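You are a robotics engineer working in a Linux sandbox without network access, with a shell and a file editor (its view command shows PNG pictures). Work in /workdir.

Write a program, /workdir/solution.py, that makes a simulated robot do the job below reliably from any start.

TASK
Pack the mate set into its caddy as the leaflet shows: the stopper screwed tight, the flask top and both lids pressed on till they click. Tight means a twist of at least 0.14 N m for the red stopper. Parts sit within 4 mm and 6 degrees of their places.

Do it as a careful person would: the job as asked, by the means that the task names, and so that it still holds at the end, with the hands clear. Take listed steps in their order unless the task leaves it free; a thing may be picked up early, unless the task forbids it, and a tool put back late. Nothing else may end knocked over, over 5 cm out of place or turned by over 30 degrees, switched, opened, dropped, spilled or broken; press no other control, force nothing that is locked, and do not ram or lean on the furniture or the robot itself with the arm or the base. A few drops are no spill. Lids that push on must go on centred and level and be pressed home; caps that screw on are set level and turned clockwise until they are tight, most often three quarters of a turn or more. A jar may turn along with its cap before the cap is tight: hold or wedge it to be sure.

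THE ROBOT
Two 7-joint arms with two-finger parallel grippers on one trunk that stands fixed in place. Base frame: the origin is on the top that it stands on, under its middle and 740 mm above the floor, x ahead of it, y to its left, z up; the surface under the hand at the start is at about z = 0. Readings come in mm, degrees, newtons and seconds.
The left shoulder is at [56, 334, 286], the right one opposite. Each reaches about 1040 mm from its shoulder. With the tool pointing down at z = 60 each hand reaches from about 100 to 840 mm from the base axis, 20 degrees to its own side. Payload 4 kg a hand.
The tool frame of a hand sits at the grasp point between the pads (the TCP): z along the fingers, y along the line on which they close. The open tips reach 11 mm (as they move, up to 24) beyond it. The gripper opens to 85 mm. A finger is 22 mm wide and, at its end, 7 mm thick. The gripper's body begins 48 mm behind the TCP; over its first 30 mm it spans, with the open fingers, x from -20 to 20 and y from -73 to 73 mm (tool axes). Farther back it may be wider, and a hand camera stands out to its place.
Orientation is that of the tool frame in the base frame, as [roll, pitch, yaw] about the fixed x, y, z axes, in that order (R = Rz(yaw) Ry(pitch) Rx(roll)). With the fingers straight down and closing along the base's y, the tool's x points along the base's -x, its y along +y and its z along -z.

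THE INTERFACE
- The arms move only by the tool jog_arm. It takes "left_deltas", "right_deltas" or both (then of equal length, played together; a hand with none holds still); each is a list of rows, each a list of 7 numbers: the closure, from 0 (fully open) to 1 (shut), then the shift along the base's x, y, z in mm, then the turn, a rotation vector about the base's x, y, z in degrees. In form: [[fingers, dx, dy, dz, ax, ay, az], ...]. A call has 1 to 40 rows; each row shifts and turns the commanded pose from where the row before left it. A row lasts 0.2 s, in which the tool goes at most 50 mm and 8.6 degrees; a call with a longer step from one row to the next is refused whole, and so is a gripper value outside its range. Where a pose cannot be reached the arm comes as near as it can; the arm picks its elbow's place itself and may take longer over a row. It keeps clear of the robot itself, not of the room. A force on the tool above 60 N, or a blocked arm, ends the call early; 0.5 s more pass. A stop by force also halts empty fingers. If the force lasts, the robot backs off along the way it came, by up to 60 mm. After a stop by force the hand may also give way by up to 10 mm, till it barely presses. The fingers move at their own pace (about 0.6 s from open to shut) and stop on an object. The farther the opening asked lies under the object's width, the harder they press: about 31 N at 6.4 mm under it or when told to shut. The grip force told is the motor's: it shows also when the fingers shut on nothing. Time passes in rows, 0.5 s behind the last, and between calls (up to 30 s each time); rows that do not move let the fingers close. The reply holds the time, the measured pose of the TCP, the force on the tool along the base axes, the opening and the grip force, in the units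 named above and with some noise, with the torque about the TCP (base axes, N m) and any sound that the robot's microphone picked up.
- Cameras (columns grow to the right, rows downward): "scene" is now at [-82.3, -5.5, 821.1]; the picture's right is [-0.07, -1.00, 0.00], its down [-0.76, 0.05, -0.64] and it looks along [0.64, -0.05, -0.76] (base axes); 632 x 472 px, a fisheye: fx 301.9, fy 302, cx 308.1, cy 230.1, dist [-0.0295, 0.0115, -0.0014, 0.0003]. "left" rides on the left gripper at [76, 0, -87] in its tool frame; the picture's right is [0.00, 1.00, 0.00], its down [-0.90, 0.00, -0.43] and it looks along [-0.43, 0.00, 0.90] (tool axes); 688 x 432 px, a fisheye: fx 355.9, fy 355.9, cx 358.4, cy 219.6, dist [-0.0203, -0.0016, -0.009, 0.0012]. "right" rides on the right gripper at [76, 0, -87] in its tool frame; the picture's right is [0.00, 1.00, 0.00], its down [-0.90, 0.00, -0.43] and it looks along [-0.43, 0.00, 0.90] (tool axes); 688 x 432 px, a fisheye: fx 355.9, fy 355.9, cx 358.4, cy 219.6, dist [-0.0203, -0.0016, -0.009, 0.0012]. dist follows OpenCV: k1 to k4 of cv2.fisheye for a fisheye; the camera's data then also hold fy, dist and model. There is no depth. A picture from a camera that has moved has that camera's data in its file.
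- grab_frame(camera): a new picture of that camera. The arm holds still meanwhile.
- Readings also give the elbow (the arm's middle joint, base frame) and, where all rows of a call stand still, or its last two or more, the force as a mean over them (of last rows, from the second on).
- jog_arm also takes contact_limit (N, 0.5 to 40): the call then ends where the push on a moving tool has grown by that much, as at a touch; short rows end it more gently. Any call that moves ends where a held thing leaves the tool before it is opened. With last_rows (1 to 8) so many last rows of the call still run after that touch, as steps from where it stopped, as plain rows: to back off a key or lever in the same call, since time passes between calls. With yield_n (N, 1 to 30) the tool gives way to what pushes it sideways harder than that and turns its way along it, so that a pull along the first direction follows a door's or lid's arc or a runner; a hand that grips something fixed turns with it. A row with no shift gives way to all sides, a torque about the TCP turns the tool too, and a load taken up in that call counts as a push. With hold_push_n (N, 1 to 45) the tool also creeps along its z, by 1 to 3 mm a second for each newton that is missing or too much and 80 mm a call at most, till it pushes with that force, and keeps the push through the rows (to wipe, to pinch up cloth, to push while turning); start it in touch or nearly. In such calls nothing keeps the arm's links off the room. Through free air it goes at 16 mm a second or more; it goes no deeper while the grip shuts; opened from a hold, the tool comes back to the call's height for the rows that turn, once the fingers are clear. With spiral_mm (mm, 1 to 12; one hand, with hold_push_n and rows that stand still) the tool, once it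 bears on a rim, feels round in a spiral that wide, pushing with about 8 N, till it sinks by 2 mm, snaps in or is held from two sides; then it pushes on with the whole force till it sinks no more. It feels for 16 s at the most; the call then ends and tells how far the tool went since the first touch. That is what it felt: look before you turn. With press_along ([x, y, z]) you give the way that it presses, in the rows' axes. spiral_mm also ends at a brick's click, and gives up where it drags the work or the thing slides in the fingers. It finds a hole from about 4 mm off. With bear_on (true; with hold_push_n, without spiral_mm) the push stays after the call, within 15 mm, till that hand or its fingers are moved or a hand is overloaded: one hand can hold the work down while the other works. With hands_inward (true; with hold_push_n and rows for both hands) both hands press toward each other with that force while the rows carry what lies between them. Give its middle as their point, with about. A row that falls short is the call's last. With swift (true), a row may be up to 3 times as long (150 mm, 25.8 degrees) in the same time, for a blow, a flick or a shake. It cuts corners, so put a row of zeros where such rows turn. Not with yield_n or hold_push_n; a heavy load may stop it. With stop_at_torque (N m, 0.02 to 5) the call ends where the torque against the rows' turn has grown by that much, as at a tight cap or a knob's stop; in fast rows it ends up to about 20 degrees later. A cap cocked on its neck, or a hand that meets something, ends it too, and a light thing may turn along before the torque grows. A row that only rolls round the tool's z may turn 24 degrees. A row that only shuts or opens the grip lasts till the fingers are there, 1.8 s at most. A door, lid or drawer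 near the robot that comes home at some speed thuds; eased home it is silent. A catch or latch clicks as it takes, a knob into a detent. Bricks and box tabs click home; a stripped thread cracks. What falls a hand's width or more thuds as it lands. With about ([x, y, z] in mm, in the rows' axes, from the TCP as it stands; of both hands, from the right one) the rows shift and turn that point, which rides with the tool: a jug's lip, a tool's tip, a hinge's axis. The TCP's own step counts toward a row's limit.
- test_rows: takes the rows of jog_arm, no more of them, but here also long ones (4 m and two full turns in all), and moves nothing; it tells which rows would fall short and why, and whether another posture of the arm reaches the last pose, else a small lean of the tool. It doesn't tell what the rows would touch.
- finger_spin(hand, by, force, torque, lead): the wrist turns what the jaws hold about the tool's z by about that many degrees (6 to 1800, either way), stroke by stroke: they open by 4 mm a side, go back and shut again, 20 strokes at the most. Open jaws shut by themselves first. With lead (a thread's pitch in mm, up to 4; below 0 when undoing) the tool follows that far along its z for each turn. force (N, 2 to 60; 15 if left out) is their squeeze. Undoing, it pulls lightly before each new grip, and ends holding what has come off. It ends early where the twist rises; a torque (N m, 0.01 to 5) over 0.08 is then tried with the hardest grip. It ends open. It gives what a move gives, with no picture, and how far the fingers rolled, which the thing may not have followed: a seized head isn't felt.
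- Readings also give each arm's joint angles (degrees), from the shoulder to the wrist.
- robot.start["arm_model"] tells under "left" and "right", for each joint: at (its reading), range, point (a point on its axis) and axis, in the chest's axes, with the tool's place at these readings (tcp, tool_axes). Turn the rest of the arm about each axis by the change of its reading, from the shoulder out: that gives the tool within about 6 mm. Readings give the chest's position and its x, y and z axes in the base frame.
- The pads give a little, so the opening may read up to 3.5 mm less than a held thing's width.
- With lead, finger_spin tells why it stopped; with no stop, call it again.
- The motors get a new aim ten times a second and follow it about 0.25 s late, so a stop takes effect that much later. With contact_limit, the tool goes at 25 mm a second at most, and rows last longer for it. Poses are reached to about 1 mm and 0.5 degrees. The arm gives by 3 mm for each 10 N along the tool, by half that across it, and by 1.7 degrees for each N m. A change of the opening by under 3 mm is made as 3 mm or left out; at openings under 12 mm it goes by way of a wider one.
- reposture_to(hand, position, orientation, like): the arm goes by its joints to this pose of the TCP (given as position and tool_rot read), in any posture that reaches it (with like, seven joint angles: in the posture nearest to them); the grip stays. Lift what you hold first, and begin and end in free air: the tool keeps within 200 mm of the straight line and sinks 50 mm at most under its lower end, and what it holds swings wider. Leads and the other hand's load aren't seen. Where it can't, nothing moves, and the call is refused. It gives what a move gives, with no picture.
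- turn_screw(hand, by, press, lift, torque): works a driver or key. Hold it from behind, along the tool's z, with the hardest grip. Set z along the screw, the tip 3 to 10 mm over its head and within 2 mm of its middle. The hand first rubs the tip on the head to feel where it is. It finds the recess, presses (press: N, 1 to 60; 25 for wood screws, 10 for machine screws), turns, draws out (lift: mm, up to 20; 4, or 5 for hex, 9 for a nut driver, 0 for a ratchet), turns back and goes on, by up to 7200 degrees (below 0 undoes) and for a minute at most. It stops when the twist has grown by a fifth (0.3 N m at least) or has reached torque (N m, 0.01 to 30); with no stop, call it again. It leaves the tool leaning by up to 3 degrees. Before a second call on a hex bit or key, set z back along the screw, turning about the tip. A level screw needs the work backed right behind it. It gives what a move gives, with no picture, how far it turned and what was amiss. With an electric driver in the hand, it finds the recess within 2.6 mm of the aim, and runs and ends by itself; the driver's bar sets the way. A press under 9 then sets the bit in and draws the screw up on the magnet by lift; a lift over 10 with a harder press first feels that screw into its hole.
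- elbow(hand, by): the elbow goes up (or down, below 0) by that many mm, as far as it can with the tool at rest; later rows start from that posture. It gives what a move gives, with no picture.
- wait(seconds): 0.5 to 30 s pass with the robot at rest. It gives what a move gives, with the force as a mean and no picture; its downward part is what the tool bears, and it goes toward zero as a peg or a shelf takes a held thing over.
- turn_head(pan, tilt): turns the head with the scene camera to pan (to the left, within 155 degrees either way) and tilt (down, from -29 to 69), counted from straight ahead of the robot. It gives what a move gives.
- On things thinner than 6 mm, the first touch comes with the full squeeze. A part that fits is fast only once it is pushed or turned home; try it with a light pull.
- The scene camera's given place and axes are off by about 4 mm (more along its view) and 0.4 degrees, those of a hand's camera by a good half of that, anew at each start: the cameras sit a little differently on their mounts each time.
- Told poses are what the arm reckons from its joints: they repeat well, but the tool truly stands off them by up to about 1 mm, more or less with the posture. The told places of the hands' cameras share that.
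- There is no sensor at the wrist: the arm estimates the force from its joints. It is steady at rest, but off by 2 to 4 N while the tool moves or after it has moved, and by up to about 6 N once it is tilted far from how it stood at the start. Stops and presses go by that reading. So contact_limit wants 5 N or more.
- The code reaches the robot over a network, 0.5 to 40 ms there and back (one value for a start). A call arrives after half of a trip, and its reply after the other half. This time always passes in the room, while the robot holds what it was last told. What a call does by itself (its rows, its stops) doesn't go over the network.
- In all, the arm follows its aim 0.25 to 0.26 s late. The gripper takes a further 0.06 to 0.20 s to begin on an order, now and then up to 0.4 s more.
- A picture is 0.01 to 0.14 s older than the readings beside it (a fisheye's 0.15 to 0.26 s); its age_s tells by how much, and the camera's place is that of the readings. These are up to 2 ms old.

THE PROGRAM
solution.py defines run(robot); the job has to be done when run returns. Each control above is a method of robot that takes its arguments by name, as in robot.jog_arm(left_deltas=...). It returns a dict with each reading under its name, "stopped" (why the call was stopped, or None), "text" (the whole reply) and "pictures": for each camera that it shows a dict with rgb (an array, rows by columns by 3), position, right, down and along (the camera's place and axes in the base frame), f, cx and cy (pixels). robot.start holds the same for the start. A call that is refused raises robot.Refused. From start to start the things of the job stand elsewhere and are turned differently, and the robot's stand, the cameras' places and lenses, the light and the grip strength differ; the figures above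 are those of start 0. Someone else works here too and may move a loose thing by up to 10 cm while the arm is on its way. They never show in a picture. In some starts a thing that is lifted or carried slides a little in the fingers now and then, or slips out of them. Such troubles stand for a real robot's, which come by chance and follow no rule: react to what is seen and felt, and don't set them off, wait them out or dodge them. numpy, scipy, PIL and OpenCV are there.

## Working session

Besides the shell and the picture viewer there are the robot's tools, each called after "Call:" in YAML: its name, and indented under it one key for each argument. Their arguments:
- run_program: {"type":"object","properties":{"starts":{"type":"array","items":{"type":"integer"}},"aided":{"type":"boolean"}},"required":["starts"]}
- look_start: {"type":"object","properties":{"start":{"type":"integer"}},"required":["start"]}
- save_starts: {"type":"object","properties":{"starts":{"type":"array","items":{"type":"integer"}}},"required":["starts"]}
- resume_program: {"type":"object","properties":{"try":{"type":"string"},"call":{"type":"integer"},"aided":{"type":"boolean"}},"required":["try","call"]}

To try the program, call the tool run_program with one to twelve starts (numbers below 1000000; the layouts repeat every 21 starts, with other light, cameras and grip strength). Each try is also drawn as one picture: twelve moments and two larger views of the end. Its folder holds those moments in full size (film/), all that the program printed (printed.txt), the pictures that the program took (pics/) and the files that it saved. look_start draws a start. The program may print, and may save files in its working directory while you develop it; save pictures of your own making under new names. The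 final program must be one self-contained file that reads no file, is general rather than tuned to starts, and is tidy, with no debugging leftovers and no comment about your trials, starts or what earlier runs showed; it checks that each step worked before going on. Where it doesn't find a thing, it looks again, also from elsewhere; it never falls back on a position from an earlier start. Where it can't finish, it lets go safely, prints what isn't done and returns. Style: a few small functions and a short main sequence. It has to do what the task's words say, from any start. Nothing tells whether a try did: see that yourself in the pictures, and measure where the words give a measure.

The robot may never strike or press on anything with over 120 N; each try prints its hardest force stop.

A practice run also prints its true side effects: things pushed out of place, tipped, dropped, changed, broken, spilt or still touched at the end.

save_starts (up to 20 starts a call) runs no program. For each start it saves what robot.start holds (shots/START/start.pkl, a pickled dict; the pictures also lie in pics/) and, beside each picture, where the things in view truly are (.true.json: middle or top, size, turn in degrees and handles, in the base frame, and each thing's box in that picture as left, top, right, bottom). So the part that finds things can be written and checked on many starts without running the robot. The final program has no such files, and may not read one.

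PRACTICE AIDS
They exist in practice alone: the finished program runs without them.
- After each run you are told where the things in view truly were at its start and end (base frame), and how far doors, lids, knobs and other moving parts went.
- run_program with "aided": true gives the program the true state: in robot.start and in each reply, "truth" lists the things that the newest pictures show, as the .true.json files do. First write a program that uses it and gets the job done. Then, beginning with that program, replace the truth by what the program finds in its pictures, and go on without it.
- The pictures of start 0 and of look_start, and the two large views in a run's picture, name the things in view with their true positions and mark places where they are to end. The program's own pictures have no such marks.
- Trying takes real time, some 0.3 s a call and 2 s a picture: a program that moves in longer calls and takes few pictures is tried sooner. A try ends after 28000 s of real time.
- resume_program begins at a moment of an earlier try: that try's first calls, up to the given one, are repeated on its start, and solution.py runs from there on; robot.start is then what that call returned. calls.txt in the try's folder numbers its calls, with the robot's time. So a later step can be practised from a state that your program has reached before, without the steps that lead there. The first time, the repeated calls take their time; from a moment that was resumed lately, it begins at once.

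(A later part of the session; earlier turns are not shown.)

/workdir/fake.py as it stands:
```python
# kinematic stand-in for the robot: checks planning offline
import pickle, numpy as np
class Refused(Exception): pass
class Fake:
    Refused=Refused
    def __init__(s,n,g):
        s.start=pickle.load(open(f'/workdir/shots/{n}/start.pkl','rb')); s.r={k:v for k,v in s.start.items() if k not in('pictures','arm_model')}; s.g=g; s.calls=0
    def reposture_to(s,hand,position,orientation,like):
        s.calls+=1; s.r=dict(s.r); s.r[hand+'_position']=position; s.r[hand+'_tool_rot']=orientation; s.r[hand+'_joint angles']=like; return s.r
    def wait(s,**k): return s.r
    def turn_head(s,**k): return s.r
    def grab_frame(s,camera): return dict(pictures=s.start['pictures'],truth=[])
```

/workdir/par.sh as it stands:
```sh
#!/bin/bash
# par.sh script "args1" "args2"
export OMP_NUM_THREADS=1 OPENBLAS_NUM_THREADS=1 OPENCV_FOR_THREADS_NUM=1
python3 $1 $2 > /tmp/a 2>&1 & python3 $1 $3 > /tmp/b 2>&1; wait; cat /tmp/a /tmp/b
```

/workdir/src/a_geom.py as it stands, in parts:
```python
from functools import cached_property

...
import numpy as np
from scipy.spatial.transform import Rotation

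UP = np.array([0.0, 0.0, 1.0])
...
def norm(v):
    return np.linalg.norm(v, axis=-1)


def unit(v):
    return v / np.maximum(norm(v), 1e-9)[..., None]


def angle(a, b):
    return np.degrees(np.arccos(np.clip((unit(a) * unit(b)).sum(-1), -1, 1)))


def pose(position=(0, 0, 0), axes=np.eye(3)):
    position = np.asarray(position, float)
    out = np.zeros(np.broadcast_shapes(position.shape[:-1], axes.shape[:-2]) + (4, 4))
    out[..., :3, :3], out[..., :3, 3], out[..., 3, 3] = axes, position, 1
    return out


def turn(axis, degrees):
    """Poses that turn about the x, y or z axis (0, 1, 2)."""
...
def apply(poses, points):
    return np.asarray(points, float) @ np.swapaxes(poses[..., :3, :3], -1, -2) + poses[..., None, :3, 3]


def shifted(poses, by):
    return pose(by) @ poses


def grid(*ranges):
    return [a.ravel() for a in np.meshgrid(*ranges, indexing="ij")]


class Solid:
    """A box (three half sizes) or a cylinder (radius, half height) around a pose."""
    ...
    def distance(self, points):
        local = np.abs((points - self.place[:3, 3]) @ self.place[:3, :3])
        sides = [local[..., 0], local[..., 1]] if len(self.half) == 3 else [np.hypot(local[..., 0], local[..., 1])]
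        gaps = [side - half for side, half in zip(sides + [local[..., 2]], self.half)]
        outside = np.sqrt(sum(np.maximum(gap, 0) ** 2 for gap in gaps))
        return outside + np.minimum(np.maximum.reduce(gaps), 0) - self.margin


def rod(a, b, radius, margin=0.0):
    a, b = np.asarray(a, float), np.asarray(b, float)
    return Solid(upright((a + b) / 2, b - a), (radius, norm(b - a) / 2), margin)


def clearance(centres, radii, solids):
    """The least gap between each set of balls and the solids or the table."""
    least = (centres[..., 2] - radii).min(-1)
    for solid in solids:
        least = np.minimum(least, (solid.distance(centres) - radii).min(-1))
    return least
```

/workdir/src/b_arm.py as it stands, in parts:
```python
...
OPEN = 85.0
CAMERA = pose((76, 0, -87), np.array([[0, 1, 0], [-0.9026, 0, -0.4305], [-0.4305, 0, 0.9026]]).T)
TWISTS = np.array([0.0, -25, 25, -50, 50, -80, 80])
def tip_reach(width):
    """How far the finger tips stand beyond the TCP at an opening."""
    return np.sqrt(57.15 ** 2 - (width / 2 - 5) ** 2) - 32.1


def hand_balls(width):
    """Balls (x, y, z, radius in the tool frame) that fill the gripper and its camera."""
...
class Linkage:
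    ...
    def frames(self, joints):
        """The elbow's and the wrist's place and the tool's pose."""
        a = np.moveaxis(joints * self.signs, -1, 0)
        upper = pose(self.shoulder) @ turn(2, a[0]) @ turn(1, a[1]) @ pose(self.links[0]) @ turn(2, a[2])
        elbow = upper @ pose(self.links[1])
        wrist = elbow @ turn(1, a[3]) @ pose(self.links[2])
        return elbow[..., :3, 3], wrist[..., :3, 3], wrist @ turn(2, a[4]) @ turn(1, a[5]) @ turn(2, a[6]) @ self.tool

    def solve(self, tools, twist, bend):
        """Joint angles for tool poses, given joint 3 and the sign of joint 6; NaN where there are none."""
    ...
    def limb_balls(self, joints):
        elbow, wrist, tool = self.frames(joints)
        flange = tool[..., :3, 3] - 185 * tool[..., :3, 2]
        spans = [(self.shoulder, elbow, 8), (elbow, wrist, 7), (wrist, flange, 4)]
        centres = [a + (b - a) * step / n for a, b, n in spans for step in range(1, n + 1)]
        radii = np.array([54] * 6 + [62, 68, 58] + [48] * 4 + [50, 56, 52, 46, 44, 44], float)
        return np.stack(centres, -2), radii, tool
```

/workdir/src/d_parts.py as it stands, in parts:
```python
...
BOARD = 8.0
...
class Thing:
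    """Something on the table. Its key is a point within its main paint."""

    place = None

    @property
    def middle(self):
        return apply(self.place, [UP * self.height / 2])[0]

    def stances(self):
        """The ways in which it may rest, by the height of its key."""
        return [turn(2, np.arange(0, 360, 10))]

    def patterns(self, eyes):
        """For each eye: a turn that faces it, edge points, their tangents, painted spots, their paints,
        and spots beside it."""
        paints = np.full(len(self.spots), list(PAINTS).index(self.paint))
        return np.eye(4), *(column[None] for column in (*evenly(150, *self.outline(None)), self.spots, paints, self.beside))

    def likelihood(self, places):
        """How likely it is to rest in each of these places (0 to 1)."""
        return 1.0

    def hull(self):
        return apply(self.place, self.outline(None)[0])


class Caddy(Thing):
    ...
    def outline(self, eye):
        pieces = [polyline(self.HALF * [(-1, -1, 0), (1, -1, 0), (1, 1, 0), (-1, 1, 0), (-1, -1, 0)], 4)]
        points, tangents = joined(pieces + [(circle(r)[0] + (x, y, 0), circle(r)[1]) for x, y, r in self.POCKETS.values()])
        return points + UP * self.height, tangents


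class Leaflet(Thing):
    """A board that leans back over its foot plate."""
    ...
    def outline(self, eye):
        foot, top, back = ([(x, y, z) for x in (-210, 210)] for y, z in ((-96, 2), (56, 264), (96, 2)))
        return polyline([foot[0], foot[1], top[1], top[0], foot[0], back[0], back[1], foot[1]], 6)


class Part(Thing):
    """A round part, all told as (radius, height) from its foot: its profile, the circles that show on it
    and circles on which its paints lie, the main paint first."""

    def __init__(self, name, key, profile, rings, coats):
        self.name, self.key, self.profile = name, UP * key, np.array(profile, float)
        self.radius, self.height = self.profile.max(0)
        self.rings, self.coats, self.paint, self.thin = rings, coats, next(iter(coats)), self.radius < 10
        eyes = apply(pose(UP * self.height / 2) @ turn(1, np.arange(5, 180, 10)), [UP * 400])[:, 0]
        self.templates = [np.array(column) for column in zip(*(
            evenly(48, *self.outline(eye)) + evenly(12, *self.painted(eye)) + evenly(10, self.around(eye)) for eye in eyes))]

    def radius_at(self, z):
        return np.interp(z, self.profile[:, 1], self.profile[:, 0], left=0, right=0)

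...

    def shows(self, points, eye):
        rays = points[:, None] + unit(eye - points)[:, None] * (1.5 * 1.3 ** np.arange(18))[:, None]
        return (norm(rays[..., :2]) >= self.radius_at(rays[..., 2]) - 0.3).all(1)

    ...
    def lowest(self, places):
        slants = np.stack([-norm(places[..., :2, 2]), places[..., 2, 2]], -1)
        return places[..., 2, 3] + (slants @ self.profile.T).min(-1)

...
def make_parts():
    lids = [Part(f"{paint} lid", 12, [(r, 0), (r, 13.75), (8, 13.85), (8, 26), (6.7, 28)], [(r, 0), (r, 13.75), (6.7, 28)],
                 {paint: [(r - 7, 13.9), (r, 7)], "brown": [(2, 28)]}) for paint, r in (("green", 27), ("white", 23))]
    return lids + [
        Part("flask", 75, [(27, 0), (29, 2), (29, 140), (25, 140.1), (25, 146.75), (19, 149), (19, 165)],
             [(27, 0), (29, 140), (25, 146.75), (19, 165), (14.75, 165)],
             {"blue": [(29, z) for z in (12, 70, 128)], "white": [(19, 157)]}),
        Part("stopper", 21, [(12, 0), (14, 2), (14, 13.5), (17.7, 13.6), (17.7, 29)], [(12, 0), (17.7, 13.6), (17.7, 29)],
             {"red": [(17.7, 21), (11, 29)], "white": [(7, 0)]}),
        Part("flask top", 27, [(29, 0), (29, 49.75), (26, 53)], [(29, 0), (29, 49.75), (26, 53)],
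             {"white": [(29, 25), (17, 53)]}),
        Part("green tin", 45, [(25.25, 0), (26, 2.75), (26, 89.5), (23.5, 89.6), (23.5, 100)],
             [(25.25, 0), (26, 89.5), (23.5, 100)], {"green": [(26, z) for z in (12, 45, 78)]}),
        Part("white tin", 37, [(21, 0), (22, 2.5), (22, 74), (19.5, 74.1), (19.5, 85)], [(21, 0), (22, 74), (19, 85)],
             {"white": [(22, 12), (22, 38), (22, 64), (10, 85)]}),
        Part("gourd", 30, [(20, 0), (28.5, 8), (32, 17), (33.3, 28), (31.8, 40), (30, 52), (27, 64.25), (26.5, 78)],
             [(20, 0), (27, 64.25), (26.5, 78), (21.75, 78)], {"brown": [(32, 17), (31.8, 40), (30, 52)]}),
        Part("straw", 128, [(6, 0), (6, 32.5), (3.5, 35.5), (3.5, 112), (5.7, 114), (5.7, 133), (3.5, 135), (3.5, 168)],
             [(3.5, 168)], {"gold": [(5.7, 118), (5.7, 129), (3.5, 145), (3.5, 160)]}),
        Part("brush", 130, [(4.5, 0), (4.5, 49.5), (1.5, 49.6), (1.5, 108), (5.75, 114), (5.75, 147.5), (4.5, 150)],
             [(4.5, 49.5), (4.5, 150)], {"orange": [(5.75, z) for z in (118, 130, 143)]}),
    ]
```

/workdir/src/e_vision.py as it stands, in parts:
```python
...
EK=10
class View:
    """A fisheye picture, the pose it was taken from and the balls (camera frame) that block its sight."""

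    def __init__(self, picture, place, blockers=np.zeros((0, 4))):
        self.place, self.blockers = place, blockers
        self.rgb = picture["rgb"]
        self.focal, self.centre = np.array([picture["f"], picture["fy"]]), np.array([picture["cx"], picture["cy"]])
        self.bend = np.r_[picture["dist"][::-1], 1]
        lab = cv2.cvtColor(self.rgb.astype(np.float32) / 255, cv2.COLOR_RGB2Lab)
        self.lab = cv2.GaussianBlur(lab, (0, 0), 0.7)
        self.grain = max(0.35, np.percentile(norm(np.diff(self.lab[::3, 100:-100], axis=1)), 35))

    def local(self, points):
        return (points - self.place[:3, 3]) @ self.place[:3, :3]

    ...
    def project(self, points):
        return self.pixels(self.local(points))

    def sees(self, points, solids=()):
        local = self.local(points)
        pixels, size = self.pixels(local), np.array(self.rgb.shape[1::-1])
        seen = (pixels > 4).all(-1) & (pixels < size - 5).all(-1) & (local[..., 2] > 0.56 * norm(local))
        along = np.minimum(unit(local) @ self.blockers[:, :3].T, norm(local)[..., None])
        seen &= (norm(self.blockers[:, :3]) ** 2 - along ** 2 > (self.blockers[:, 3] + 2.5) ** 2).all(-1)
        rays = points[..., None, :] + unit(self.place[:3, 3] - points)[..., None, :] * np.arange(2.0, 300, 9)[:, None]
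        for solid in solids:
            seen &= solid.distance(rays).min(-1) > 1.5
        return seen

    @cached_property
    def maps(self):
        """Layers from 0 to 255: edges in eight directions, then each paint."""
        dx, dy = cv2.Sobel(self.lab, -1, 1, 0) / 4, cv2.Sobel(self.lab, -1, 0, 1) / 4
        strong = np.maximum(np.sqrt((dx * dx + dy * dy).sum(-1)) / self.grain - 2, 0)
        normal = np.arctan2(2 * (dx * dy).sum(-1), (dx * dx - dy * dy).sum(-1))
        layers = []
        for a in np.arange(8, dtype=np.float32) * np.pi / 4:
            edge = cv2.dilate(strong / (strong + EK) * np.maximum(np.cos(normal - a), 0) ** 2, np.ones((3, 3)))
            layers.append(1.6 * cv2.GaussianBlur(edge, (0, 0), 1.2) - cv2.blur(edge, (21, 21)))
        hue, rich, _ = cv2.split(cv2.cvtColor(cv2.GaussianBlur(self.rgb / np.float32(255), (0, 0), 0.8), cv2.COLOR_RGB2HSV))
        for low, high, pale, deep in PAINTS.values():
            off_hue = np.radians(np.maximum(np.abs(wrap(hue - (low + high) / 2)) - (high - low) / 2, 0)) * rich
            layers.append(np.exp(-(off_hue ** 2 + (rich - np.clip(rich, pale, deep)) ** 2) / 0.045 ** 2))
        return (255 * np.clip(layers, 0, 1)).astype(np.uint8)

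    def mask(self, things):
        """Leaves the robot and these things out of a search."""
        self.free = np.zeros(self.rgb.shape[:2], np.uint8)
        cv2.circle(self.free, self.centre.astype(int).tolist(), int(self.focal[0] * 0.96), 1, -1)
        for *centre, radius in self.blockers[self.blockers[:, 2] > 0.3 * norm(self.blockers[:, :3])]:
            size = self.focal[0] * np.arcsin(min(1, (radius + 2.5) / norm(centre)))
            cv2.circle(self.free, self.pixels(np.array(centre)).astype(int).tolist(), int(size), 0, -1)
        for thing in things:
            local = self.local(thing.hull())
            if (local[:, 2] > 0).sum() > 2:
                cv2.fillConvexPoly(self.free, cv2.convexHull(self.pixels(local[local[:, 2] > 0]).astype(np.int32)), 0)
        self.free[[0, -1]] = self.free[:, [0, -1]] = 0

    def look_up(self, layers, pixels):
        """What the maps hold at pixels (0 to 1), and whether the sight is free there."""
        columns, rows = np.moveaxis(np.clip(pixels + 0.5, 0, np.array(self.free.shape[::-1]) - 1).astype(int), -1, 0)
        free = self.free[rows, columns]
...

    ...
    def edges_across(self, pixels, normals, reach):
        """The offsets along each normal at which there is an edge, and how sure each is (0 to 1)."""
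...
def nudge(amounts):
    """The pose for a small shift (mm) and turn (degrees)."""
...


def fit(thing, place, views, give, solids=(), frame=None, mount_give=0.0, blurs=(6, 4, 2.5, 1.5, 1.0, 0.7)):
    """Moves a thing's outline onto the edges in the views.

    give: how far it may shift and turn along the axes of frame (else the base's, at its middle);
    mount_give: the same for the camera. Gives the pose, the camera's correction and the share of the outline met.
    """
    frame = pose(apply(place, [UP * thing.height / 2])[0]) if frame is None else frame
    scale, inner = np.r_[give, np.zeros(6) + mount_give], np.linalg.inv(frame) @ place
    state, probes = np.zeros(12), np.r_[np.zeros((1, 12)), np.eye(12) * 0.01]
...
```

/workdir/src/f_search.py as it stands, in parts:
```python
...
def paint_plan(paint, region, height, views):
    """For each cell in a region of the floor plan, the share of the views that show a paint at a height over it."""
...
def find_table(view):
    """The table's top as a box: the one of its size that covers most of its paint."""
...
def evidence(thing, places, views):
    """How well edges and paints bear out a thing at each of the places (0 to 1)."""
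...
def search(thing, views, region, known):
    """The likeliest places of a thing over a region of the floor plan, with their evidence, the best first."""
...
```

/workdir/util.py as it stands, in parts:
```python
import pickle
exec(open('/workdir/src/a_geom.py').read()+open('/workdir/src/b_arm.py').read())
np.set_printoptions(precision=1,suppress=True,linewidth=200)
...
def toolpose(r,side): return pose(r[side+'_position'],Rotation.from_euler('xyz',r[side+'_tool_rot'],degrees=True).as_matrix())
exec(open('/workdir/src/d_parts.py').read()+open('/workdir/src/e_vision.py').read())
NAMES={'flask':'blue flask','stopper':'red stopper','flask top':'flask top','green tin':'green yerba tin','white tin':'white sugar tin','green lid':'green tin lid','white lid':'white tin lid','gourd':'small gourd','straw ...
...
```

```bash
cd /workdir && python3 - <<'E'
s=open('src/a_geom.py').read()
a=s.index('def clearance')
s=s[:a]+'''def clearance(centres, radii, solids):
    """The least gap between each set of balls and the solids or the table; exact up to 60 mm."""
    flat = centres.reshape(-1, 3)
    gaps, squares, widest = flat[:, 2].copy(), (flat * flat).sum(1), np.max(radii)
    for solid in solids:
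        middle = solid.place[:3, 3]
        near = squares - flat @ (2 * middle) < (norm(solid.half) + solid.margin + widest + 60) ** 2 - middle @ middle
        gaps[near] = np.minimum(gaps[near], solid.distance(flat[near]))
    return (gaps.reshape(centres.shape[:-1]) - radii).min(-1)


def shortfall(have, want):
    return np.maximum(0, want - have)
'''
open('src/a_geom.py','w').write(s)

s=open('src/e_vision.py').read()
s=s.replace('EK=10\n','').replace('strong + EK','strong + 10')
s=s.replace('''    """A fisheye picture, the pose it was taken from and the balls (camera frame) that block its sight."""

    def __init__(self, picture, place, blockers=np.zeros((0, 4))):
        self.place, self.blockers = place, blockers
        self.rgb = picture["rgb"]
''','''    """A fisheye picture, the pose it was taken from and the balls (x, y, z, radius) that block its sight."""

    def __init__(self, picture, place, balls):
        self.place, self.rgb = place, picture["rgb"]
        balls = np.c_[self.local(balls[:, :3]), balls[:, 3]]
        self.blockers = balls[balls[:, 2] > 0.3 * norm(balls[:, :3])]
''')
s=s.replace('self.blockers[self.blockers[:, 2] > 0.3 * norm(self.blockers[:, :3])]:','self.blockers:')
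s=s.replace('''        for solid in solids:
            seen &= solid.distance(rays).min(-1) > 1.5
        return seen
''','''        return seen & (clearance(rays + UP * 0, 0, solids) > 1.5)
''') if 0 else s
a=s.index('def fit(')
s=s[:a]+'''def fit(thing, place, views, give, solids=(), frame=None, mount_give=0.0):
    """Moves a thing's outline onto the edges in the views.

    give: how far it may shift and turn along the axes of frame (else the base's, at its middle);
    mount_give: the same for the camera. Gives the pose, the share of the outline that is met in the worst view,
    and the camera's correction.
    """
    frame = pose(apply(place, [UP * thing.height / 2])[0]) if frame is None else frame
    scale, inner = np.r_[give, np.zeros(6) + mount_give], np.linalg.inv(frame) @ place
    state, probes = np.zeros(12), np.r_[np.zeros((1, 12)), np.eye(12) * 0.01]
    for blur in (6, 6, 4, 4, 2.5, 2.5, 1.5, 1.5, 1, 1, 0.7, 0.7):
        amounts = (state + probes) * scale
        places, mounts = frame @ nudge(amounts[:, :6]) @ inner, nudge(amounts[:, 6:])
        rows, misses, weights, shares = [np.eye(12)], [-state], [np.ones(12)], []
        for view in views:
            to_camera = np.linalg.inv(view.place @ mounts) @ places
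            points, tangents = thing.outline(np.linalg.inv(to_camera[0])[:3, 3])
            seen = view.sees(apply(places[0], points), solids)
            if seen.sum() < 20:
                continue
            pixels = view.pixels(apply(to_camera, points[seen]))
            along = view.pixels(apply(to_camera[0], (points + tangents)[seen])) - pixels[0]
            normals, length = unit(along[:, ::-1] * (1, -1)), np.minimum(norm(along), 1.0)
            offsets, sure = view.edges_across(pixels[0], normals, int(2.5 * blur + 1))
            pull = sure * np.exp(-0.5 * (offsets / blur) ** 2)
            pick = np.arange(len(pull)), pull.argmax(1)
            rows.append(((pixels[1:] - pixels[0]) * normals).sum(-1).T / 0.01)
            misses.append(offsets[pick])
            weights.append(pull[pick] * length / (2 * blur) ** 2)
            shares.append(np.average(np.minimum(2 * pull[pick], 1), weights=length))
        rows, misses, weights = np.vstack(rows), np.concatenate(misses), np.concatenate(weights)
        state += np.linalg.solve(rows.T * weights @ rows, rows.T @ (weights * misses))
    return frame @ nudge(state[:6] * scale[:6]) @ inner, min(shares, default=0.0), nudge(state[6:] * scale[6:])
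'''
s=s.replace('''        for solid in solids:
            seen &= solid.distance(rays).min(-1) > 1.5
        return seen
''','''        return seen & (clearance(rays, 0, solids, table=-100) > 1.5)
''')
open('src/e_vision.py','w').write(s)
s=open('src/a_geom.py').read()
s=s.replace('def clearance(centres, radii, solids):','def clearance(centres, radii, solids, table=0.0):').replace('flat[:, 2].copy(),','flat[:, 2] - table,')
open('src/a_geom.py','w').write(s)

s=open('src/d_parts.py').read()
s=s.replace('''    """A round part, all told as (radius, height) from its foot: its profile, the circles that show on it
    and circles on which its paints lie, the main paint first."""

    def __init__(self, name, key, profile, rings, coats):
        self.name, self.key, self.profile = name, UP * key, np.array(profile, float)
''','''    """A round part, all told as (radius, height) from its foot: its profile, the circles that show on it and
    circles on which its paints lie, the main paint first. Its bands are the heights between which it may be held."""

    def __init__(self, name, key, bands, profile, rings, coats):
        self.name, self.key, self.bands, self.profile = name, UP * key, bands, np.array(profile, float)
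''')
for a,b in [('lid", 12, ','lid", 12, [(14, 26.5), (0, 13.75)],\n                 '),('"flask", 75, ','"flask", 75, [(50, 140)],\n             '),('"stopper", 21, ','"stopper", 21, [(13.6, 29)],\n             '),
  ('"flask top", 27, ','"flask top", 27, [(12, 49.5)],\n             '),('"green tin", 45, ','"green tin", 45, [(40, 89.5)],\n             '),('"white tin", 37, ','"white tin", 37, [(40, 74)],\n             '),
  ('"gourd", 30, ','"gourd", 30, [(64, 78)],\n             '),('"straw", 128, ','"straw", 128, [(114, 133)],\n             '),('"brush", 130, ','"brush", 130, [(114, 147)],\n             ')]:
    assert a in s; s=s.replace(a,b)
s=s.replace('''    def shows(self''','''    def gap(self, points):
        """How far points in its own frame lie outside it."""
        corners = np.r_[[(0, 0)], self.profile, [(0, self.height)]]
        skin = np.vstack([np.linspace(a, b, 2 + int(norm(b - a))) for a, b in zip(corners, corners[1:])])
        flat = np.stack([norm(points[..., :2]), points[..., 2]], -1)
        return cKDTree(skin).query(flat)[0] * np.sign(flat[..., 0] - self.radius_at(flat[..., 1]) + 1e-6)

    def shows(self''')
s=s.replace('''    place = None

    @property
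    def middle''','''    place, packed = None, False

    @property
    def middle''')
open('src/d_parts.py','w').write(s)
s=open('src/a_geom.py').read()
s=s.replace('from scipy.spatial.transform','from scipy.spatial import cKDTree\nfrom scipy.spatial.transform')
open('src/a_geom.py','w').write(s)
E
git init -q 2>/dev/null; printf 'runs\ndata\nshots\nv\npics\nstart0\n__pycache__\n' > .gitignore; git add -A >/dev/null 2>&1; git -c user.name=me -c user.email=me@x commit -qm wip; git mv src/c_motion.py src/g_motion.py
cat > src/g_motion.py <<'E'


# ---------------------------------------------------------------- moving an arm

POLE = [rod((0, 0, 0), (0, 0, 130), 50), rod((-15, 0, 100), (-40, 0, 760), 40), rod((-70, 0, 740), (-70, 0, 880), 80)]
REST = np.array([-60.0, -5, 0, 100, 0, 75])
LIMB_MARGIN, TRAVEL_MARGIN = 12.0, 20.0


class Setback(Exception):
    """A step didn't work, and may be tried afresh."""


def approach(heading, lean, roll, back):
    """Tool poses that point at the origin from so far back, leaning from upright towards a heading."""
    return turn(2, heading) @ turn(1, lean + 180) @ turn(2, roll) @ pose(-np.multiply.outer(back, UP))


class Arm(Linkage):
    def __init__(self, cell, side):
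        super().__init__(cell.robot.start, side)
        self.cell, self.side, self.mount = cell, side, CAMERA
        self.closure, self.load, self.grip, self.gripped = 0.0, None, None, 0.0

    def read(self, what):
        return np.array(self.cell.reply[f"{self.side}_{what}"], float)

    @property
    def joints(self):
        return self.read("joint angles")

    @property
    def at(self):
        return pose(self.read("position"), Rotation.from_euler("xyz", self.read("tool_rot"), degrees=True).as_matrix())

    @property
    def other(self):
        return next(arm for arm in self.cell.arms if arm is not self)

    def solids(self, joints=None):
        elbow, wrist, tool = self.frames(self.joints if joints is None else joints)
        return [rod(self.shoulder * (1, 1, 0), self.shoulder, 5, 55), rod(self.shoulder, elbow, 5, 70),
                rod(elbow, wrist, 5, 60), rod(wrist, apply(tool, [(0, 0, -150)])[0], 5, 45),
                Solid(tool @ pose((0, 0, -45)), (18, 68, 58), 5), Solid(tool @ pose((60, 0, -125)), (32, 44, 40), 8)]

    def balls(self):
        centres, radii, _ = self.limb_balls(self.joints)
        hand, column = hand_balls(self.read("width")), np.linspace(self.shoulder * (1, 1, 0), self.shoulder, 6)
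        return np.c_[np.r_[centres, column, apply(self.at, hand[:, :3])], np.r_[radii, [48] * 6, hand[:, 3]]]

    def limb_room(self, joints, solids):
        centres, radii, _ = self.limb_balls(joints)
        room = np.minimum(clearance(centres, radii, solids), clearance(centres[..., 12:, :], radii[12:], self.solids()[:1]))
        return np.minimum(room - LIMB_MARGIN, (centres[..., 0] + 260).min(-1))

    def hand_room(self, tools, balls, solids, table=0.0):
        return clearance(apply(tools, balls[:, :3]), balls[:, 3], solids + self.solids()[:1], table)

    def obstacles(self, *without):
        return self.cell.solids(*without) + POLE + self.other.solids()

    def room(self, joints):
        balls, solids = hand_balls(self.read("width")), self.obstacles()
        if self.load:
            balls = np.r_[balls, self.load.balls(self.grip)]
        hand = self.hand_room(self.frames(joints)[2], balls, solids, BOARD)
        return np.minimum(self.limb_room(joints, solids) + LIMB_MARGIN / 2, hand)

    def postures(self, paths, solids):
        """For each path of tool poses, the handiest posture at each of its poses, and a cost (inf: none)."""
        twists, bends = grid(TWISTS, (1, -1))
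        joints = self.solve(paths[:, None], twists[:, None], bends[:, None])
        slack, bent = self.slack(joints).min(-1), np.abs(joints[..., 5]).min(-1)
        smooth = np.abs(np.diff(joints, axis=-2, prepend=joints[..., :1, :])).max((-1, -2)) < 45
        usable = (slack > 6) & smooth & (bent > 8)
        room = np.full(slack.shape, -1.0)
        room[usable] = self.limb_room(joints[usable], solids).min(-1)
        effort = np.abs(joints[..., 0, :] - self.joints) @ (1, 1, 1, 1, 0.7, 0.7, 0.7)
        cost = (effort / 250 + np.abs(twists) / 100 + shortfall(slack, 25) / 12 + shortfall(room, 35) / 25
                + shortfall(bent, 25) / 12)
        cost = np.where(room > 0, cost, np.inf)
        best = np.arange(len(paths)), cost.argmin(1)
        return joints[best], cost[best]

    def ways(self, goal):
        """Ways from here to a posture, the low and straight ones first."""
        here, dice = self.joints, np.random.default_rng(0)
        count = 3 + int(np.abs((goal - here) * (1, 1, 1, 1, 0.7, 0.7, 0.3)).max() / 45)
        plain = np.linspace(here, goal, count)
        tools = self.frames(plain)[2]
        chord = pose(np.linspace(tools[0, :3, 3], tools[-1, :3, 3], count), tools[:, :3, :3])
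        if count == 3 and norm(chord[1, :3, 3] - tools[1, :3, 3]) < 25:
            yield plain[::2]
        for lift in (0, 25, 50, 80, 120, 170, 230, 300):
            for course in (chord, tools):
                vias = self.solve(shifted(course, UP * lift), plain[:, 2], np.sign(plain[:, 5]))
                vias = np.where(((self.slack(vias) > 3) & (np.abs(vias - plain).max(1) < 70))[:, None], vias, plain)
                yield np.r_[[here], vias[1:-1], [goal]]
                yield np.r_[[here], vias, [goal]]
        for attempt in range(120):
            lift = np.array([0, -1, 0, 0, 0, 0.8 * np.sign(here[5]), 0]) * (10, 20, 32, 45, 60)[attempt % 5]
            vias = plain + lift + np.linspace(*dice.normal(0, 3 * (attempt // 10), (2, 7)), count)
            yield np.r_[[here], np.clip(vias, self.low + 4, self.high - 4), [goal]]

    def route(self, goal):
        """The first way that runs through free air and, if it can be, keeps a load as upright as at its ends."""
        ends, tipping = np.array([self.joints, goal]), None
        tight, places = self.room(ends) - 1.5, self.frames(ends)[2][:, :3, 3]
        for way in self.ways(goal):
            joints = np.vstack([np.linspace(a, b, 3 + int(np.abs(b - a).sum() / 3)) for a, b in zip(way, way[1:])])
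            tools = self.frames(joints)[2]
            wanted = np.minimum(TRAVEL_MARGIN, (tight + 0.15 * norm(tools[:, None, :3, 3] - places)).min(1))
            if (self.room(joints) >= wanted).all():
                tilts = angle((tools @ self.grip)[:, :3, 2], UP) if self.load else np.zeros(1)
                if tilts.max() < max(tilts[0], tilts[-1]) + 30:
                    return way
                tipping = way if tipping is None else tipping
        return tipping

    def travel(self, goal, tool=None):
        """Goes to a posture by the joints; False if there is no way."""
        way = self.route(goal)
        if way is None:
            return False
        for number, stop in enumerate(way[1:], 2):
            target = tool if number == len(way) and tool is not None else self.frames(stop)[2]
            try:
                self.do("reposture_to", hand=self.side, position=target[:3, 3].tolist(), like=stop.tolist(),
                        orientation=Rotation.from_matrix(target[:3, :3]).as_euler("xyz", degrees=True).tolist())
            except self.cell.robot.Refused:
                return False
            if self.cell.reply["stopped"]:
                raise Setback(f"the {self.side} arm was stopped on its way")
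        return True

    def go(self, paths, costs):
        """Goes to the start of the best of these paths, and tells which it is."""
        usable = np.flatnonzero(np.isfinite(costs))
        joints, effort = self.postures(paths[usable], self.obstacles())
        total = costs[usable] + effort
        total[np.isfinite(total)] += np.where(self.room(joints[np.isfinite(total), 0]) < 3, np.inf, 0)
        for best in np.argsort(total)[:6]:
            if np.isfinite(total[best]) and self.travel(joints[best, 0], paths[usable[best], 0]):
                return usable[best]
        raise Setback(f"the {self.side} arm finds no way")

    def park(self):
        if np.abs(self.joints[:6] - REST).max() > 12:
            self.travel(np.r_[REST, np.clip(self.joints[6], -150, 150)])

    def do(self, control, **arguments):
        reply = self.cell.reply = getattr(self.cell.robot, control)(**arguments)
        self.cell.snapped |= "snap" in str(reply.get("heard"))
        if self.load and self.read("width") < self.gripped - min(6, self.gripped / 2):
            part, self.load = self.load, None
            part.place, part.lost = self.at @ self.grip, True
            raise Setback(f"the {part.name} slipped out of the fingers")
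        return reply

    def jog(self, rows, **options):
        rows = [[self.closure, *map(float, row)] for row in rows]
        return self.do("jog_arm", **{f"{self.side}_deltas": rows}, **options)

    def slide(self, goal, step=20.0, **options):
        """Moves the tool straight to a pose."""
        here = self.at
        shift = goal[:3, 3] - here[:3, 3]
        spin = Rotation.from_matrix(goal[:3, :3] @ here[:3, :3].T).as_rotvec(degrees=True)
        count = int(min(38, 1 + max(norm(shift) / step, norm(spin) / 5)))
        return self.jog([np.r_[shift, spin] / count] * count + [np.zeros(6)], **options)

    def feel(self, shift, force=8):
        """Moves the tool slowly until it touches; True if it did."""
        count = 1 + int(norm(shift) / 4)
        return bool(self.jog([np.r_[shift / count, 0, 0, 0]] * count, contact_limit=force)["stopped"])

    def fingers(self, width):
        self.closure = float(np.clip(1 - width / OPEN, 0, 1))
        return self.jog([np.zeros(6)] * 3)

    def look(self):
        self.do("wait", seconds=0.5)
        picture = self.cell.robot.grab_frame(camera=self.side)["pictures"][self.side]
        axes = Rotation.from_matrix(np.c_[picture["right"], picture["down"], picture["along"]]).as_matrix()
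        tool = pose(self.read("position"), axes @ CAMERA[:3, :3].T)
        view = View(picture, tool @ self.mount, self.cell.robot_balls())
        view.tool = tool
        return view

    def look_at(self, target, distance, prefer, *without):
        """Looks at a point from a free spot about so far off; prefer gives a cost for camera poses."""
        heading, lean, roll, extra = grid(range(0, 360, 45), (3, 20, 35, 50), range(0, 360, 60), (0, 50, 120))
        tools = pose(target) @ approach(heading, lean, roll, distance + extra)
        cameras = tools @ self.mount
        sights = target + unit(cameras[:, None, :3, 3] - target) * np.arange(25, distance + 80, 12)[:, None]
        room = self.hand_room(tools, hand_balls(self.read("width")), self.obstacles(), BOARD)
        costs = extra / 70 + lean / 60 + shortfall(clearance(sights, 0, self.obstacles(*without)), 15) / 5 + prefer(cameras)
        self.go(tools[:, None], np.where(room > TRAVEL_MARGIN, costs, np.inf))
        return self.look()
E
cat > src/h_cell.py <<'E'


# ---------------------------------------------------------------- knowing where things are

PRESENT, LIKELY = 0.45, 0.42
SEARCH_ORDER = ("stopper", "green lid", "flask", "green tin", "gourd", "white lid", "white tin", "flask top", "brush", "straw")


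class Cell:
    """The robot, and all that it knows about its table."""

    def __init__(self, robot):
        self.robot, self.reply, self.snapped = robot, robot.start, False
        self.arms = [Arm(self, "left"), Arm(self, "right")]
        self.caddy, self.leaflet, self.parts = Caddy(), Leaflet(), {part.name: part for part in make_parts()}
        self.clutter, self.table = [Solid(pose(), (2000, 2000, 270))], None

    def things(self, *without):
        without += tuple(arm.load for arm in self.arms)
        return [thing for thing in (self.leaflet, self.caddy, *self.parts.values())
                if thing.place is not None and not thing.lost and thing not in without]

    def solids(self, *without):
        return self.clutter + [solid for thing in self.things(*without) for solid in thing.solids()]

    def robot_balls(self):
        return np.vstack([np.linspace((0, 0, 40, 52), (-35, 0, 640, 40), 14)] + [arm.balls() for arm in self.arms])

    def region(self, around=None, reach=0.0):
        """The cells of the floor plan that lie on the table, within the arms' reach or near a thing."""
        reached = np.min([norm(FLOOR_PLAN - arm.shoulder) for arm in self.arms], 0) < 1100
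        near = True if around is None else norm((FLOOR_PLAN - around.middle)[..., :2]) < reach
        return (self.table.distance(FLOOR_PLAN) < 0) & reached & near

    def settle(self, thing, place):
        """Takes a new place for a thing; what is packed goes along with the caddy."""
        for part in self.parts.values():
            if thing is self.caddy and part.packed:
                part.place = place @ np.linalg.inv(thing.place) @ part.place
        thing.place, thing.lost = place, False


def sweep(cell, region, depth, views):
    """Adds views from above till each cell of a region has been in sight about so many times."""
    spots = FLOOR_PLAN[::6, ::6][region[::6, ::6]] + UP * 30
    kernel = np.exp(-(norm(spots[:, None] - spots) / 220) ** 2)
    kernel /= kernel.sum(1).max()
    hope = np.ones(len(spots))

    def need():
        sights = np.zeros(len(spots))
        for view in views:
            view.mask([thing for thing in [cell.leaflet] if thing.place is not None])
            sights += view.look_up(0, view.project(spots))[1] * np.minimum(1, 500 / norm(view.local(spots))) ** 2
        return np.minimum(shortfall(sights, depth), 1) * hope

    def gain(cameras):
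        x, y, z = np.moveaxis(apply(np.linalg.inv(cameras), spots), -1, 0)
        covered = ((np.abs(x) < 1.1 * z) & (np.abs(y + 0.22 * z) < 0.38 * z) & (z < 600)) @ wanted
        return -3 * covered / (covered.max() + 1e-6)

    for arm in sorted(cell.arms, key=lambda arm: norm(spots.mean(0) - arm.at[:3, 3])):
        own = norm(spots - arm.shoulder) < norm(spots - arm.other.shoulder) + 60
        while own.any() and (kernel @ (wanted := need()))[own].max() > 0.22:
            best = np.argmax(np.where(own, kernel @ wanted - norm(spots - arm.at[:3, 3]) / 1200, -9))
            hope *= 1 - 0.5 * kernel[best] / kernel[best].max()
            arm.other.park()
            with suppress(Setback):
                views.append(arm.look_at(spots[best], 310, gain))
    return views


def find_clutter(cell, views):
    """Boxes round the heap of cloth and round the block in which the straw and the brush stand."""
    boxes = []
    for view in views:
        view.mask(cell.things())
    for height, top in ((10, 50), (65, 120)):
        count, labels = cv2.connectedComponents(np.uint8(paint_plan("blue", cell.region(), height, views) > 0.45))
        for blob in (FLOOR_PLAN[labels == label] for label in range(1, count)):
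            if len(blob) > 60:
                middle, size, heading = cv2.minAreaRect(np.float32(blob[:, :2]))
                boxes.append(Solid(pose((*middle, 0)) @ turn(2, heading), (size[0] / 2, size[1] / 2, top)))
    straw, brush = (cell.parts[name].place[:3, 3] * (1, 1, 0) for name in ("straw", "brush"))
    if norm(straw - brush) < 80:
        boxes.append(Solid(pose((straw + brush) / 2) @ turn(2, np.degrees(np.arctan2(*(straw - brush)[1::-1]))), (52, 14, 38)))
    return boxes


def survey(cell):
    """Finds the table, and on it the leaflet, the caddy and every part."""
    for arm in cell.arms:
        arm.slide(shifted(arm.at, UP * shortfall(arm.at[2, 3], 325)), 30)
    for arm in cell.arms:
        arm.park()
    cell.robot.turn_head(pan=0, tilt=58)
    cell.robot.wait(seconds=0.5)
    picture = cell.robot.grab_frame(camera="scene")["pictures"]["scene"]
    place = pose(picture["position"], np.c_[picture["right"], picture["down"], picture["along"]])
    views = [View(picture, place, cell.robot_balls())]
    cell.table = find_table(views[0])
    sweep(cell, cell.region(), 1.3, views)
    cell.leaflet.place = search(cell.leaflet, views, cell.region(), [])[0][0]
    sweep(cell, cell.region() & (cell.leaflet.solids()[1].distance(FLOOR_PLAN) > 0), 2.0, views)
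    for thing in (cell.leaflet, cell.caddy, *(cell.parts[name] for name in SEARCH_ORDER)):
        thing.place = search(thing, views, cell.region(), cell.things(thing))[0][0]
    cell.clutter = find_clutter(cell, views)


def identify(cell, thing, views):
    """Measures a thing in close views, at its last place or near it; False if it isn't there."""
    guesses = [*search(thing, views, cell.region(thing, 140), cell.things(thing))[0][:3], thing.place]
    give = (5, 5, 0.7, 0.1, 0.1, 3)
    if isinstance(thing, Part):
        flip = pose(UP * thing.height) @ turn(1, 180)
        guesses += [guess @ flip for guess in guesses[::len(guesses) - 1] if 60 < angle(guess[:3, 2], UP) < 120]
        give = (5, 5, 5, 10, 10, 10)
    places, shares, _ = map(np.array, zip(*(fit(thing, guess, views, give, cell.solids(thing)) for guess in guesses)))
    likeness = evidence(thing, places, views)
    best = np.argmax(shares * likeness)
    if shares[best] < PRESENT or likeness[best] < LIKELY:
        return False
    cell.settle(thing, places[best])
    return True


def find_again(cell, thing, reach):
    """Looks for a thing that isn't where it was thought to be."""
    thing.lost, region = True, cell.region(thing, reach)
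    for arm in cell.arms:
        arm.fingers(OPEN)
    places, scores = search(thing, sweep(cell, region, 2.0, []), region, cell.things(thing))
    cell.settle(thing, places[0])


def inspect(arm, thing):
    """Measures a thing from two sides, and gives the views."""
    cell, target, views = arm.cell, thing.middle, []

    def from_elsewhere(cameras):
        apart = [angle(cameras[:, :3, 3] - target, view.place[:3, 3] - target) for view in views]
        return shortfall(np.min(apart, 0), 40) / 6 if views else 0

    arm.other.park()
    arm.fingers(OPEN)
    for _ in range(2):
        views.append(arm.look_at(target, 150 if thing is cell.caddy else 70 + thing.height / 2, from_elsewhere, thing))
    if not identify(cell, thing, views):
        thing.lost = True
        raise Setback(f"the {thing.name} isn't where it was")
    return views if norm(thing.middle - target) < 45 else inspect(arm, thing)


def calibrate(arm):
    """Learns how the hand's camera truly sits, from views of the caddy with the hand turned different ways."""
    cell = arm.cell
    views = inspect(arm, cell.caddy)
    facing = unit(sum(view.place[:3, 0] for view in views))
    views.append(arm.look_at(cell.caddy.middle, 150, lambda cameras: angle(cameras[:, :3, 0], -facing) / 25, cell.caddy))
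    place, share, correction = fit(cell.caddy, cell.caddy.place, views, (5, 5, 0.7, 0.1, 0.1, 3), cell.solids(cell.caddy),
                                   mount_give=(2, 2, 2, 0.3, 0.3, 0.3))
    if share < PRESENT:
        raise Setback("the caddy was moved meanwhile")
    cell.settle(cell.caddy, place)
    arm.mount = arm.mount @ correction
E
cat > src/i_plan.py <<'E'


# ---------------------------------------------------------------- choosing grasps

SPINS = turn(2, np.arange(0, 360, 15))
Grasp = namedtuple("Grasp", "cost tool width")
Seat = namedtuple("Seat", "host place entry")
FIT_INTO = {"stopper": ("flask", 162, 3), "flask top": ("flask", 141, 42),
            "green lid": ("green tin", 91, 9), "white lid": ("white tin", 76, 9)}


def seat_of(cell, part):
    """What takes a part, the pose in which it comes to rest there, and how far above that it goes in."""
    if part.name in Caddy.POCKETS:
        return Seat(cell.caddy, cell.caddy.place @ pose((*Caddy.POCKETS[part.name][:2], 12)), 34)
    host, height, entry = FIT_INTO[part.name]
    return Seat(cell.parts[host], cell.parts[host].place @ pose(UP * height), entry)


def grasps(part, leans=(0, 12, 25, 37, 50, 62, 75, 90)):
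    """Ways to hold a part, in its own frame, the best first."""
    found = []
    for low, high in part.bands:
        width = 2 * part.radius_at((low + high) / 2 + 1)
        tip, hand = tip_reach(width), hand_balls(width + 2)
        heights = np.linspace(low + 5, high - 3, 3 + int((high - low) / 18))
        height, depth, lean, roll = grid(heights, (4, 10, 17), leans, (0, 180))
        tools = pose(np.outer(height, UP)) @ approach(0, lean, roll, tip - depth)
        line = apply(np.linalg.inv(tools), np.outer(np.linspace(low, high, 90), UP))
        on_pads = (np.abs(line[..., 0]) < 10.5) & (np.abs(line[..., 2] - tip + 19) < 18.5)
        contact = on_pads.mean(1) * (high - low)
        deepest = np.where(on_pads, tip - line[..., 2], 0).max(1)
        own_gap = (part.gap(apply(tools, hand[:, :3])) - hand[:, 3])[:, hand[:, 2] < -45].min(1)
        touches = (part.gap(apply(tools, hand[:, :3])) - hand[:, 3]).min(1) < 0.4
        lever = np.abs(height - part.height / 2) * np.sin(np.radians(max(angle(part.place[:3, 2], UP), 10)))
        cost = (lean / 35 + 14 / (contact + 1) + shortfall(deepest, 12) / 5 + shortfall(own_gap, 8) / 4
                + lever * part.radius / 500)
        usable = (contact > 6) & ~touches & ((lean > 0) | (roll == 0))
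        found += [Grasp(c, tool, width) for c, tool in zip(cost[usable], tools[usable])]
    return sorted(found, key=lambda grasp: grasp.cost)


def room_cost(room):
    return np.where(room > 1, shortfall(room, 12) / 3, np.inf)


def backed(tools, distance):
    return tools @ pose(-UP * distance)


def pick_paths(arm, part, grasp, solids):
    """Paths (before, at and over the part) for each way round it, and their costs."""
    tools = part.place @ SPINS @ grasp.tool
    table = np.clip(part.lowest(part.place), 0, BOARD) - 2 * part.thin
    opened = arm.hand_room(backed(tools[:, None], np.array([[0], [25], [50], [75]])), hand_balls(grasp.width + 18), solids, table)
    shut = arm.hand_room(shifted(tools[:, None], UP * [[0], [25], [50]]), hand_balls(grasp.width), solids, table)
    paths = np.stack([backed(tools, 75), tools, shifted(tools, UP * 50)], 1)
    return paths, room_cost(np.minimum(opened.min(1), shut.min(1)))


def put_paths(arm, part, grip, width, seat, solids):
    """Paths (over the seat, at it and away from it) for each way round it, and their costs."""
    tools = seat.place @ SPINS @ np.linalg.inv(grip)
    heights = seat.entry + np.arange(40, 220, 20)
    load = part.balls(np.eye(4))
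    clear = clearance(apply(shifted(seat.place, np.outer(heights, UP)), load[:, :3]), load[:, 3], solids) > TRAVEL_MARGIN
    over = heights[clear.argmax()]
    shut = arm.hand_room(shifted(tools[:, None], np.outer(np.linspace(0, over, 6), UP)), hand_balls(width), solids)
    opened = arm.hand_room(backed(tools[:, None], np.array([[0], [25], [50], [75]])), hand_balls(width + 12), solids)
    paths = np.stack([shifted(tools, UP * over), tools, backed(tools, 75)], 1)
    return paths, room_cost(np.minimum(opened.min(1), shut.min(1)))


def least_cost(arm, paths, costs, solids):
    usable = np.isfinite(costs)
    return (costs[usable] + arm.postures(paths[usable], solids)[1]).min() if usable.any() else np.inf


def plan_move(cell, part, seat, arms):
    """The arm and the grasp that best bring a part to a seat; None if there are none."""
    best, least = None, np.inf
    solids = cell.solids(part) + POLE
    for grasp in grasps(part):
        for arm in arms:
            around = solids + arm.other.solids(np.r_[REST, 0])
            cost = grasp.cost
            if cost + 1 < least:
                cost += least_cost(arm, *pick_paths(arm, part, grasp, around), around)
            if cost + 0.5 < least:
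                cost += least_cost(arm, *put_paths(arm, part, np.linalg.inv(grasp.tool), grasp.width, seat, around), around)
                best, least = ((arm, grasp), cost) if cost < least else (best, least)
    return best
E
python3 - <<'E'
s=open('/workdir/src/a_geom.py').read()
s=s.replace('from functools','from collections import namedtuple\nfrom contextlib import suppress\nfrom functools',1)
open('/workdir/src/a_geom.py','w').write(s)
s=open('/workdir/src/d_parts.py').read()
s=s.replace('place, packed = None, False','place, packed, lost = None, False, False')
open('/workdir/src/d_parts.py','w').write(s)
s=open('/workdir/src/i_plan.py').read()
s=s.replace('''            if cost + 1 < least:
                cost += least_cost(arm, *pick_paths(arm, part, grasp, around), around)
            if cost + 0.5 < least:
''','''            cost += least_cost(arm, *pick_paths(arm, part, grasp, around), around) if cost + 1 < least else np.inf
            if cost + 0.5 < least:
''')
open('/workdir/src/i_plan.py','w').write(s)
E
cat > lib.py <<'E'
# loads the solution's sources for offline tests
import glob,pickle,sys,time,json
for _f in sorted(glob.glob('/workdir/src/*.py')): exec(compile(open(_f).read(),_f,'exec'))
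np.set_printoptions(precision=1,suppress=True,linewidth=200)
NAMES={'flask':'blue flask','stopper':'red stopper','flask top':'flask top','green tin':'green yerba tin','white tin':'white sugar tin','green lid':'green tin lid','white lid':'white tin lid','gourd':'small gourd','straw':'metal straw','brush':'straw brush','caddy':'mate caddy','leaflet':'mate set leaflet'}
def tile(ims,cols):
    h=max(i.shape[0] for i in ims); w=max(i.shape[1] for i in ims)
    W=np.zeros((h*((len(ims)+cols-1)//cols),w*cols,3),np.uint8)
    for k,i in enumerate(ims): W[h*(k//cols):h*(k//cols)+i.shape[0],w*(k%cols):w*(k%cols)+i.shape[1]]=i
    return W
def save(f,im): cv2.imwrite('/workdir/v/'+f+'.png',np.ascontiguousarray(im[...,::-1]))
def load(n):
    S=pickle.load(open(f'/workdir/data/survey_{n}.pkl','rb'))
    for s in S: s['pic']['rgb']=cv2.imdecode(s['pic']['rgb'],1)
    return S
E
cat > t_mkworld.py <<'E'
# runs the search on the saved surveys; stores the worlds for offline planning tests
from lib import *
from fake import Fake
def views_of(n):
    S=load(n); c=Cell(Fake(n,None)); V=[]
    for s in S:
        p=s['pic']; c.reply=s['reply']
        V.append(View(p,pose(p['position'],np.c_[p['right'],p['down'],p['along']]),c.robot_balls()))
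    c.reply=c.robot.start
    return c,V,S[-1]['truth']
if __name__=='__main__':
  for n in map(int,sys.argv[1:]):
    c,V,T=views_of(n); c.table=find_table(V[6])
    for th in (c.leaflet,c.caddy,*(c.parts[k] for k in SEARCH_ORDER)):
        th.place=search(th,V,c.region(),c.things(th))[0][0]; t=T[NAMES[th.name]]
        if norm(th.middle-t['centre'])>15: print(n,th.name,'off'); th.place=pose(np.array(t['centre'])-UP*th.height/2)
        if t['tilt']<4 and isinstance(th,Part): th.place=pose(np.array(t['centre'])-UP*th.height/2)
    c.clutter=find_clutter(c,V); print(n,[(s.place[:2,3],s.half) for s in c.clutter],T.get('sky-blue t-shirt',{}).get('centre'))
    pickle.dump(dict(table=c.table.place,clutter=[(s.place,s.half) for s in c.clutter],places={t.name:t.place for t in c.things()}),open(f'data/world_{n}.pkl','wb'))
E
./par.sh t_mkworld.py "0 1 2 3 4 5 6 7" "8 9 10 11 12 13 14 15"
```

```text
0 [(array([   6., -185.]), array([ 81., 120.,  50.])), (array([  15.4, -180.9]), array([ 73.7,  99.9, 120. ])), (array([675. , 397.5]), array([52., 14., 38.]))] [8.0, -182.0, 32.0]
1 [(array([ 379.9, -781.5]), array([113.9,  97.9,  50. ])), (array([ 376.8, -730.4]), array([117.1,  85.7, 120. ])), (array([448. , 119.5]), array([52., 14., 38.]))] [384.0, -773.0, 32.0]
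2 [(array([1056.9,   74.4]), array([65.7, 33.3, 50. ])), (array([230.5, 109. ]), array([52., 14., 38.]))] None
3 [(array([ 378.4, -772.4]), array([110.3,  97.4,  50. ])), (array([ 379.6, -734.4]), array([110. ,  84.9, 120. ])), (array([446.5, 108.5]), array([52., 14., 38.]))] [384.0, -773.0, 32.0]
4 straw off
4 [(array([ 275.3, -570.6]), array([109. , 100.1,  50. ])), (array([ 286.7, -542.5]), array([107.6,  83.6, 120. ])), (array([347., 334.]), array([52., 14., 38.]))] [284.0, -573.0, 32.0]
5 [(array([ 756., -560.]), array([120.,  90.,  50.])), (array([-216.,   -2.]), array([42., 24., 50.])), (array([ 726., -545.]), array([ 87. ,  99.7, 120. ])), (array([-195.,   -5.]), array([ 45.,  39., 120.])), (array([169.5, 107. ]), array([52., 14., 38.]))] [748.0, -558.0, 32.0]
6 [(array([ 379.9, -772.6]), array([112. ,  97.9,  50. ])), (array([ 382.7, -740.1]), array([105.1,  86.1, 120. ])), (array([466.5, 118.5]), array([52., 14., 38.]))] [384.0, -773.0, 32.0]
7 [(array([ 756., -563.]), array([117.,  90.,  50.])), (array([ 729.2, -546. ]), array([ 89.9,  95.2, 120. ])), (array([159.5, 117.5]), array([52., 14., 38.]))] [748.0, -558.0, 32.0]
8 [(array([ 383. , -274.5]), array([119.9,  85.5,  50. ])), (array([ 362.5, -254.4]), array([ 88.2,  99.3, 120. ])), (array([430. , 610.5]), array([52., 14., 38.]))] [384.0, -273.0, 32.0]
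9 [(array([1047.2,   67.4]), array([57.5, 23.1, 50. ])), (array([241.5,  96.5]), array([52., 14., 38.]))] None
10 [(array([1052.6,   71.6]), array([67.7, 35.7, 50. ])), (array([1006.8,   56. ]), array([ 23.1,  51.7, 120. ])), (array([236., 117.]), array([52., 14., 38.]))] None
11 [(array([   6., -185.]), array([ 81., 114.,  50.])), (array([  16. , -182.2]), array([ 74.5,  97.7, 120. ])), (array([675. , 397.5]), array([52., 14., 38.]))] [8.0, -182.0, 32.0]
12 [(array([ 753., -488.]), array([120.,  87.,  50.])), (array([-216.,  -11.]), array([51., 24., 50.])), (array([ 717.9, -480.1]), array([ 83.8,  95.4, 120. ])), (array([-195.,  -11.]), array([ 51.,  45., 120.])), (array([-92.5,   1.7]), array([ 36.7,  30.1, 120. ])), (array([168., 180.]), array([52., 14., 38.]))] [748.0, -487.0, 32.0]
13 [(array([   3., -188.]), array([ 84., 117.,  50.])), (array([   9.5, -183.6]), array([ 74.6,  98.1, 120. ])), (array([675., 398.]), array([52., 14., 38.]))] [8.0, -182.0, 32.0]
14 [(array([ 383. , -273.7]), array([115.2,  85.6,  50. ])), (array([ 363., -260.]), array([ 84.,  99., 120.])), (array([446.5, 608.5]), array([52., 14., 38.]))] [384.0, -273.0, 32.0]
15 brush off
15 straw off
15 [(array([ 280.1, -574.6]), array([118.3,  90.4,  50. ])), (array([ 288.3, -543.2]), array([110.6,  81. , 120. ])), (array([331.5, 325.5]), array([52., 14., 38.]))] [284.0, -573.0, 32.0]bash: git: command not found
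bash: git: command not found
```

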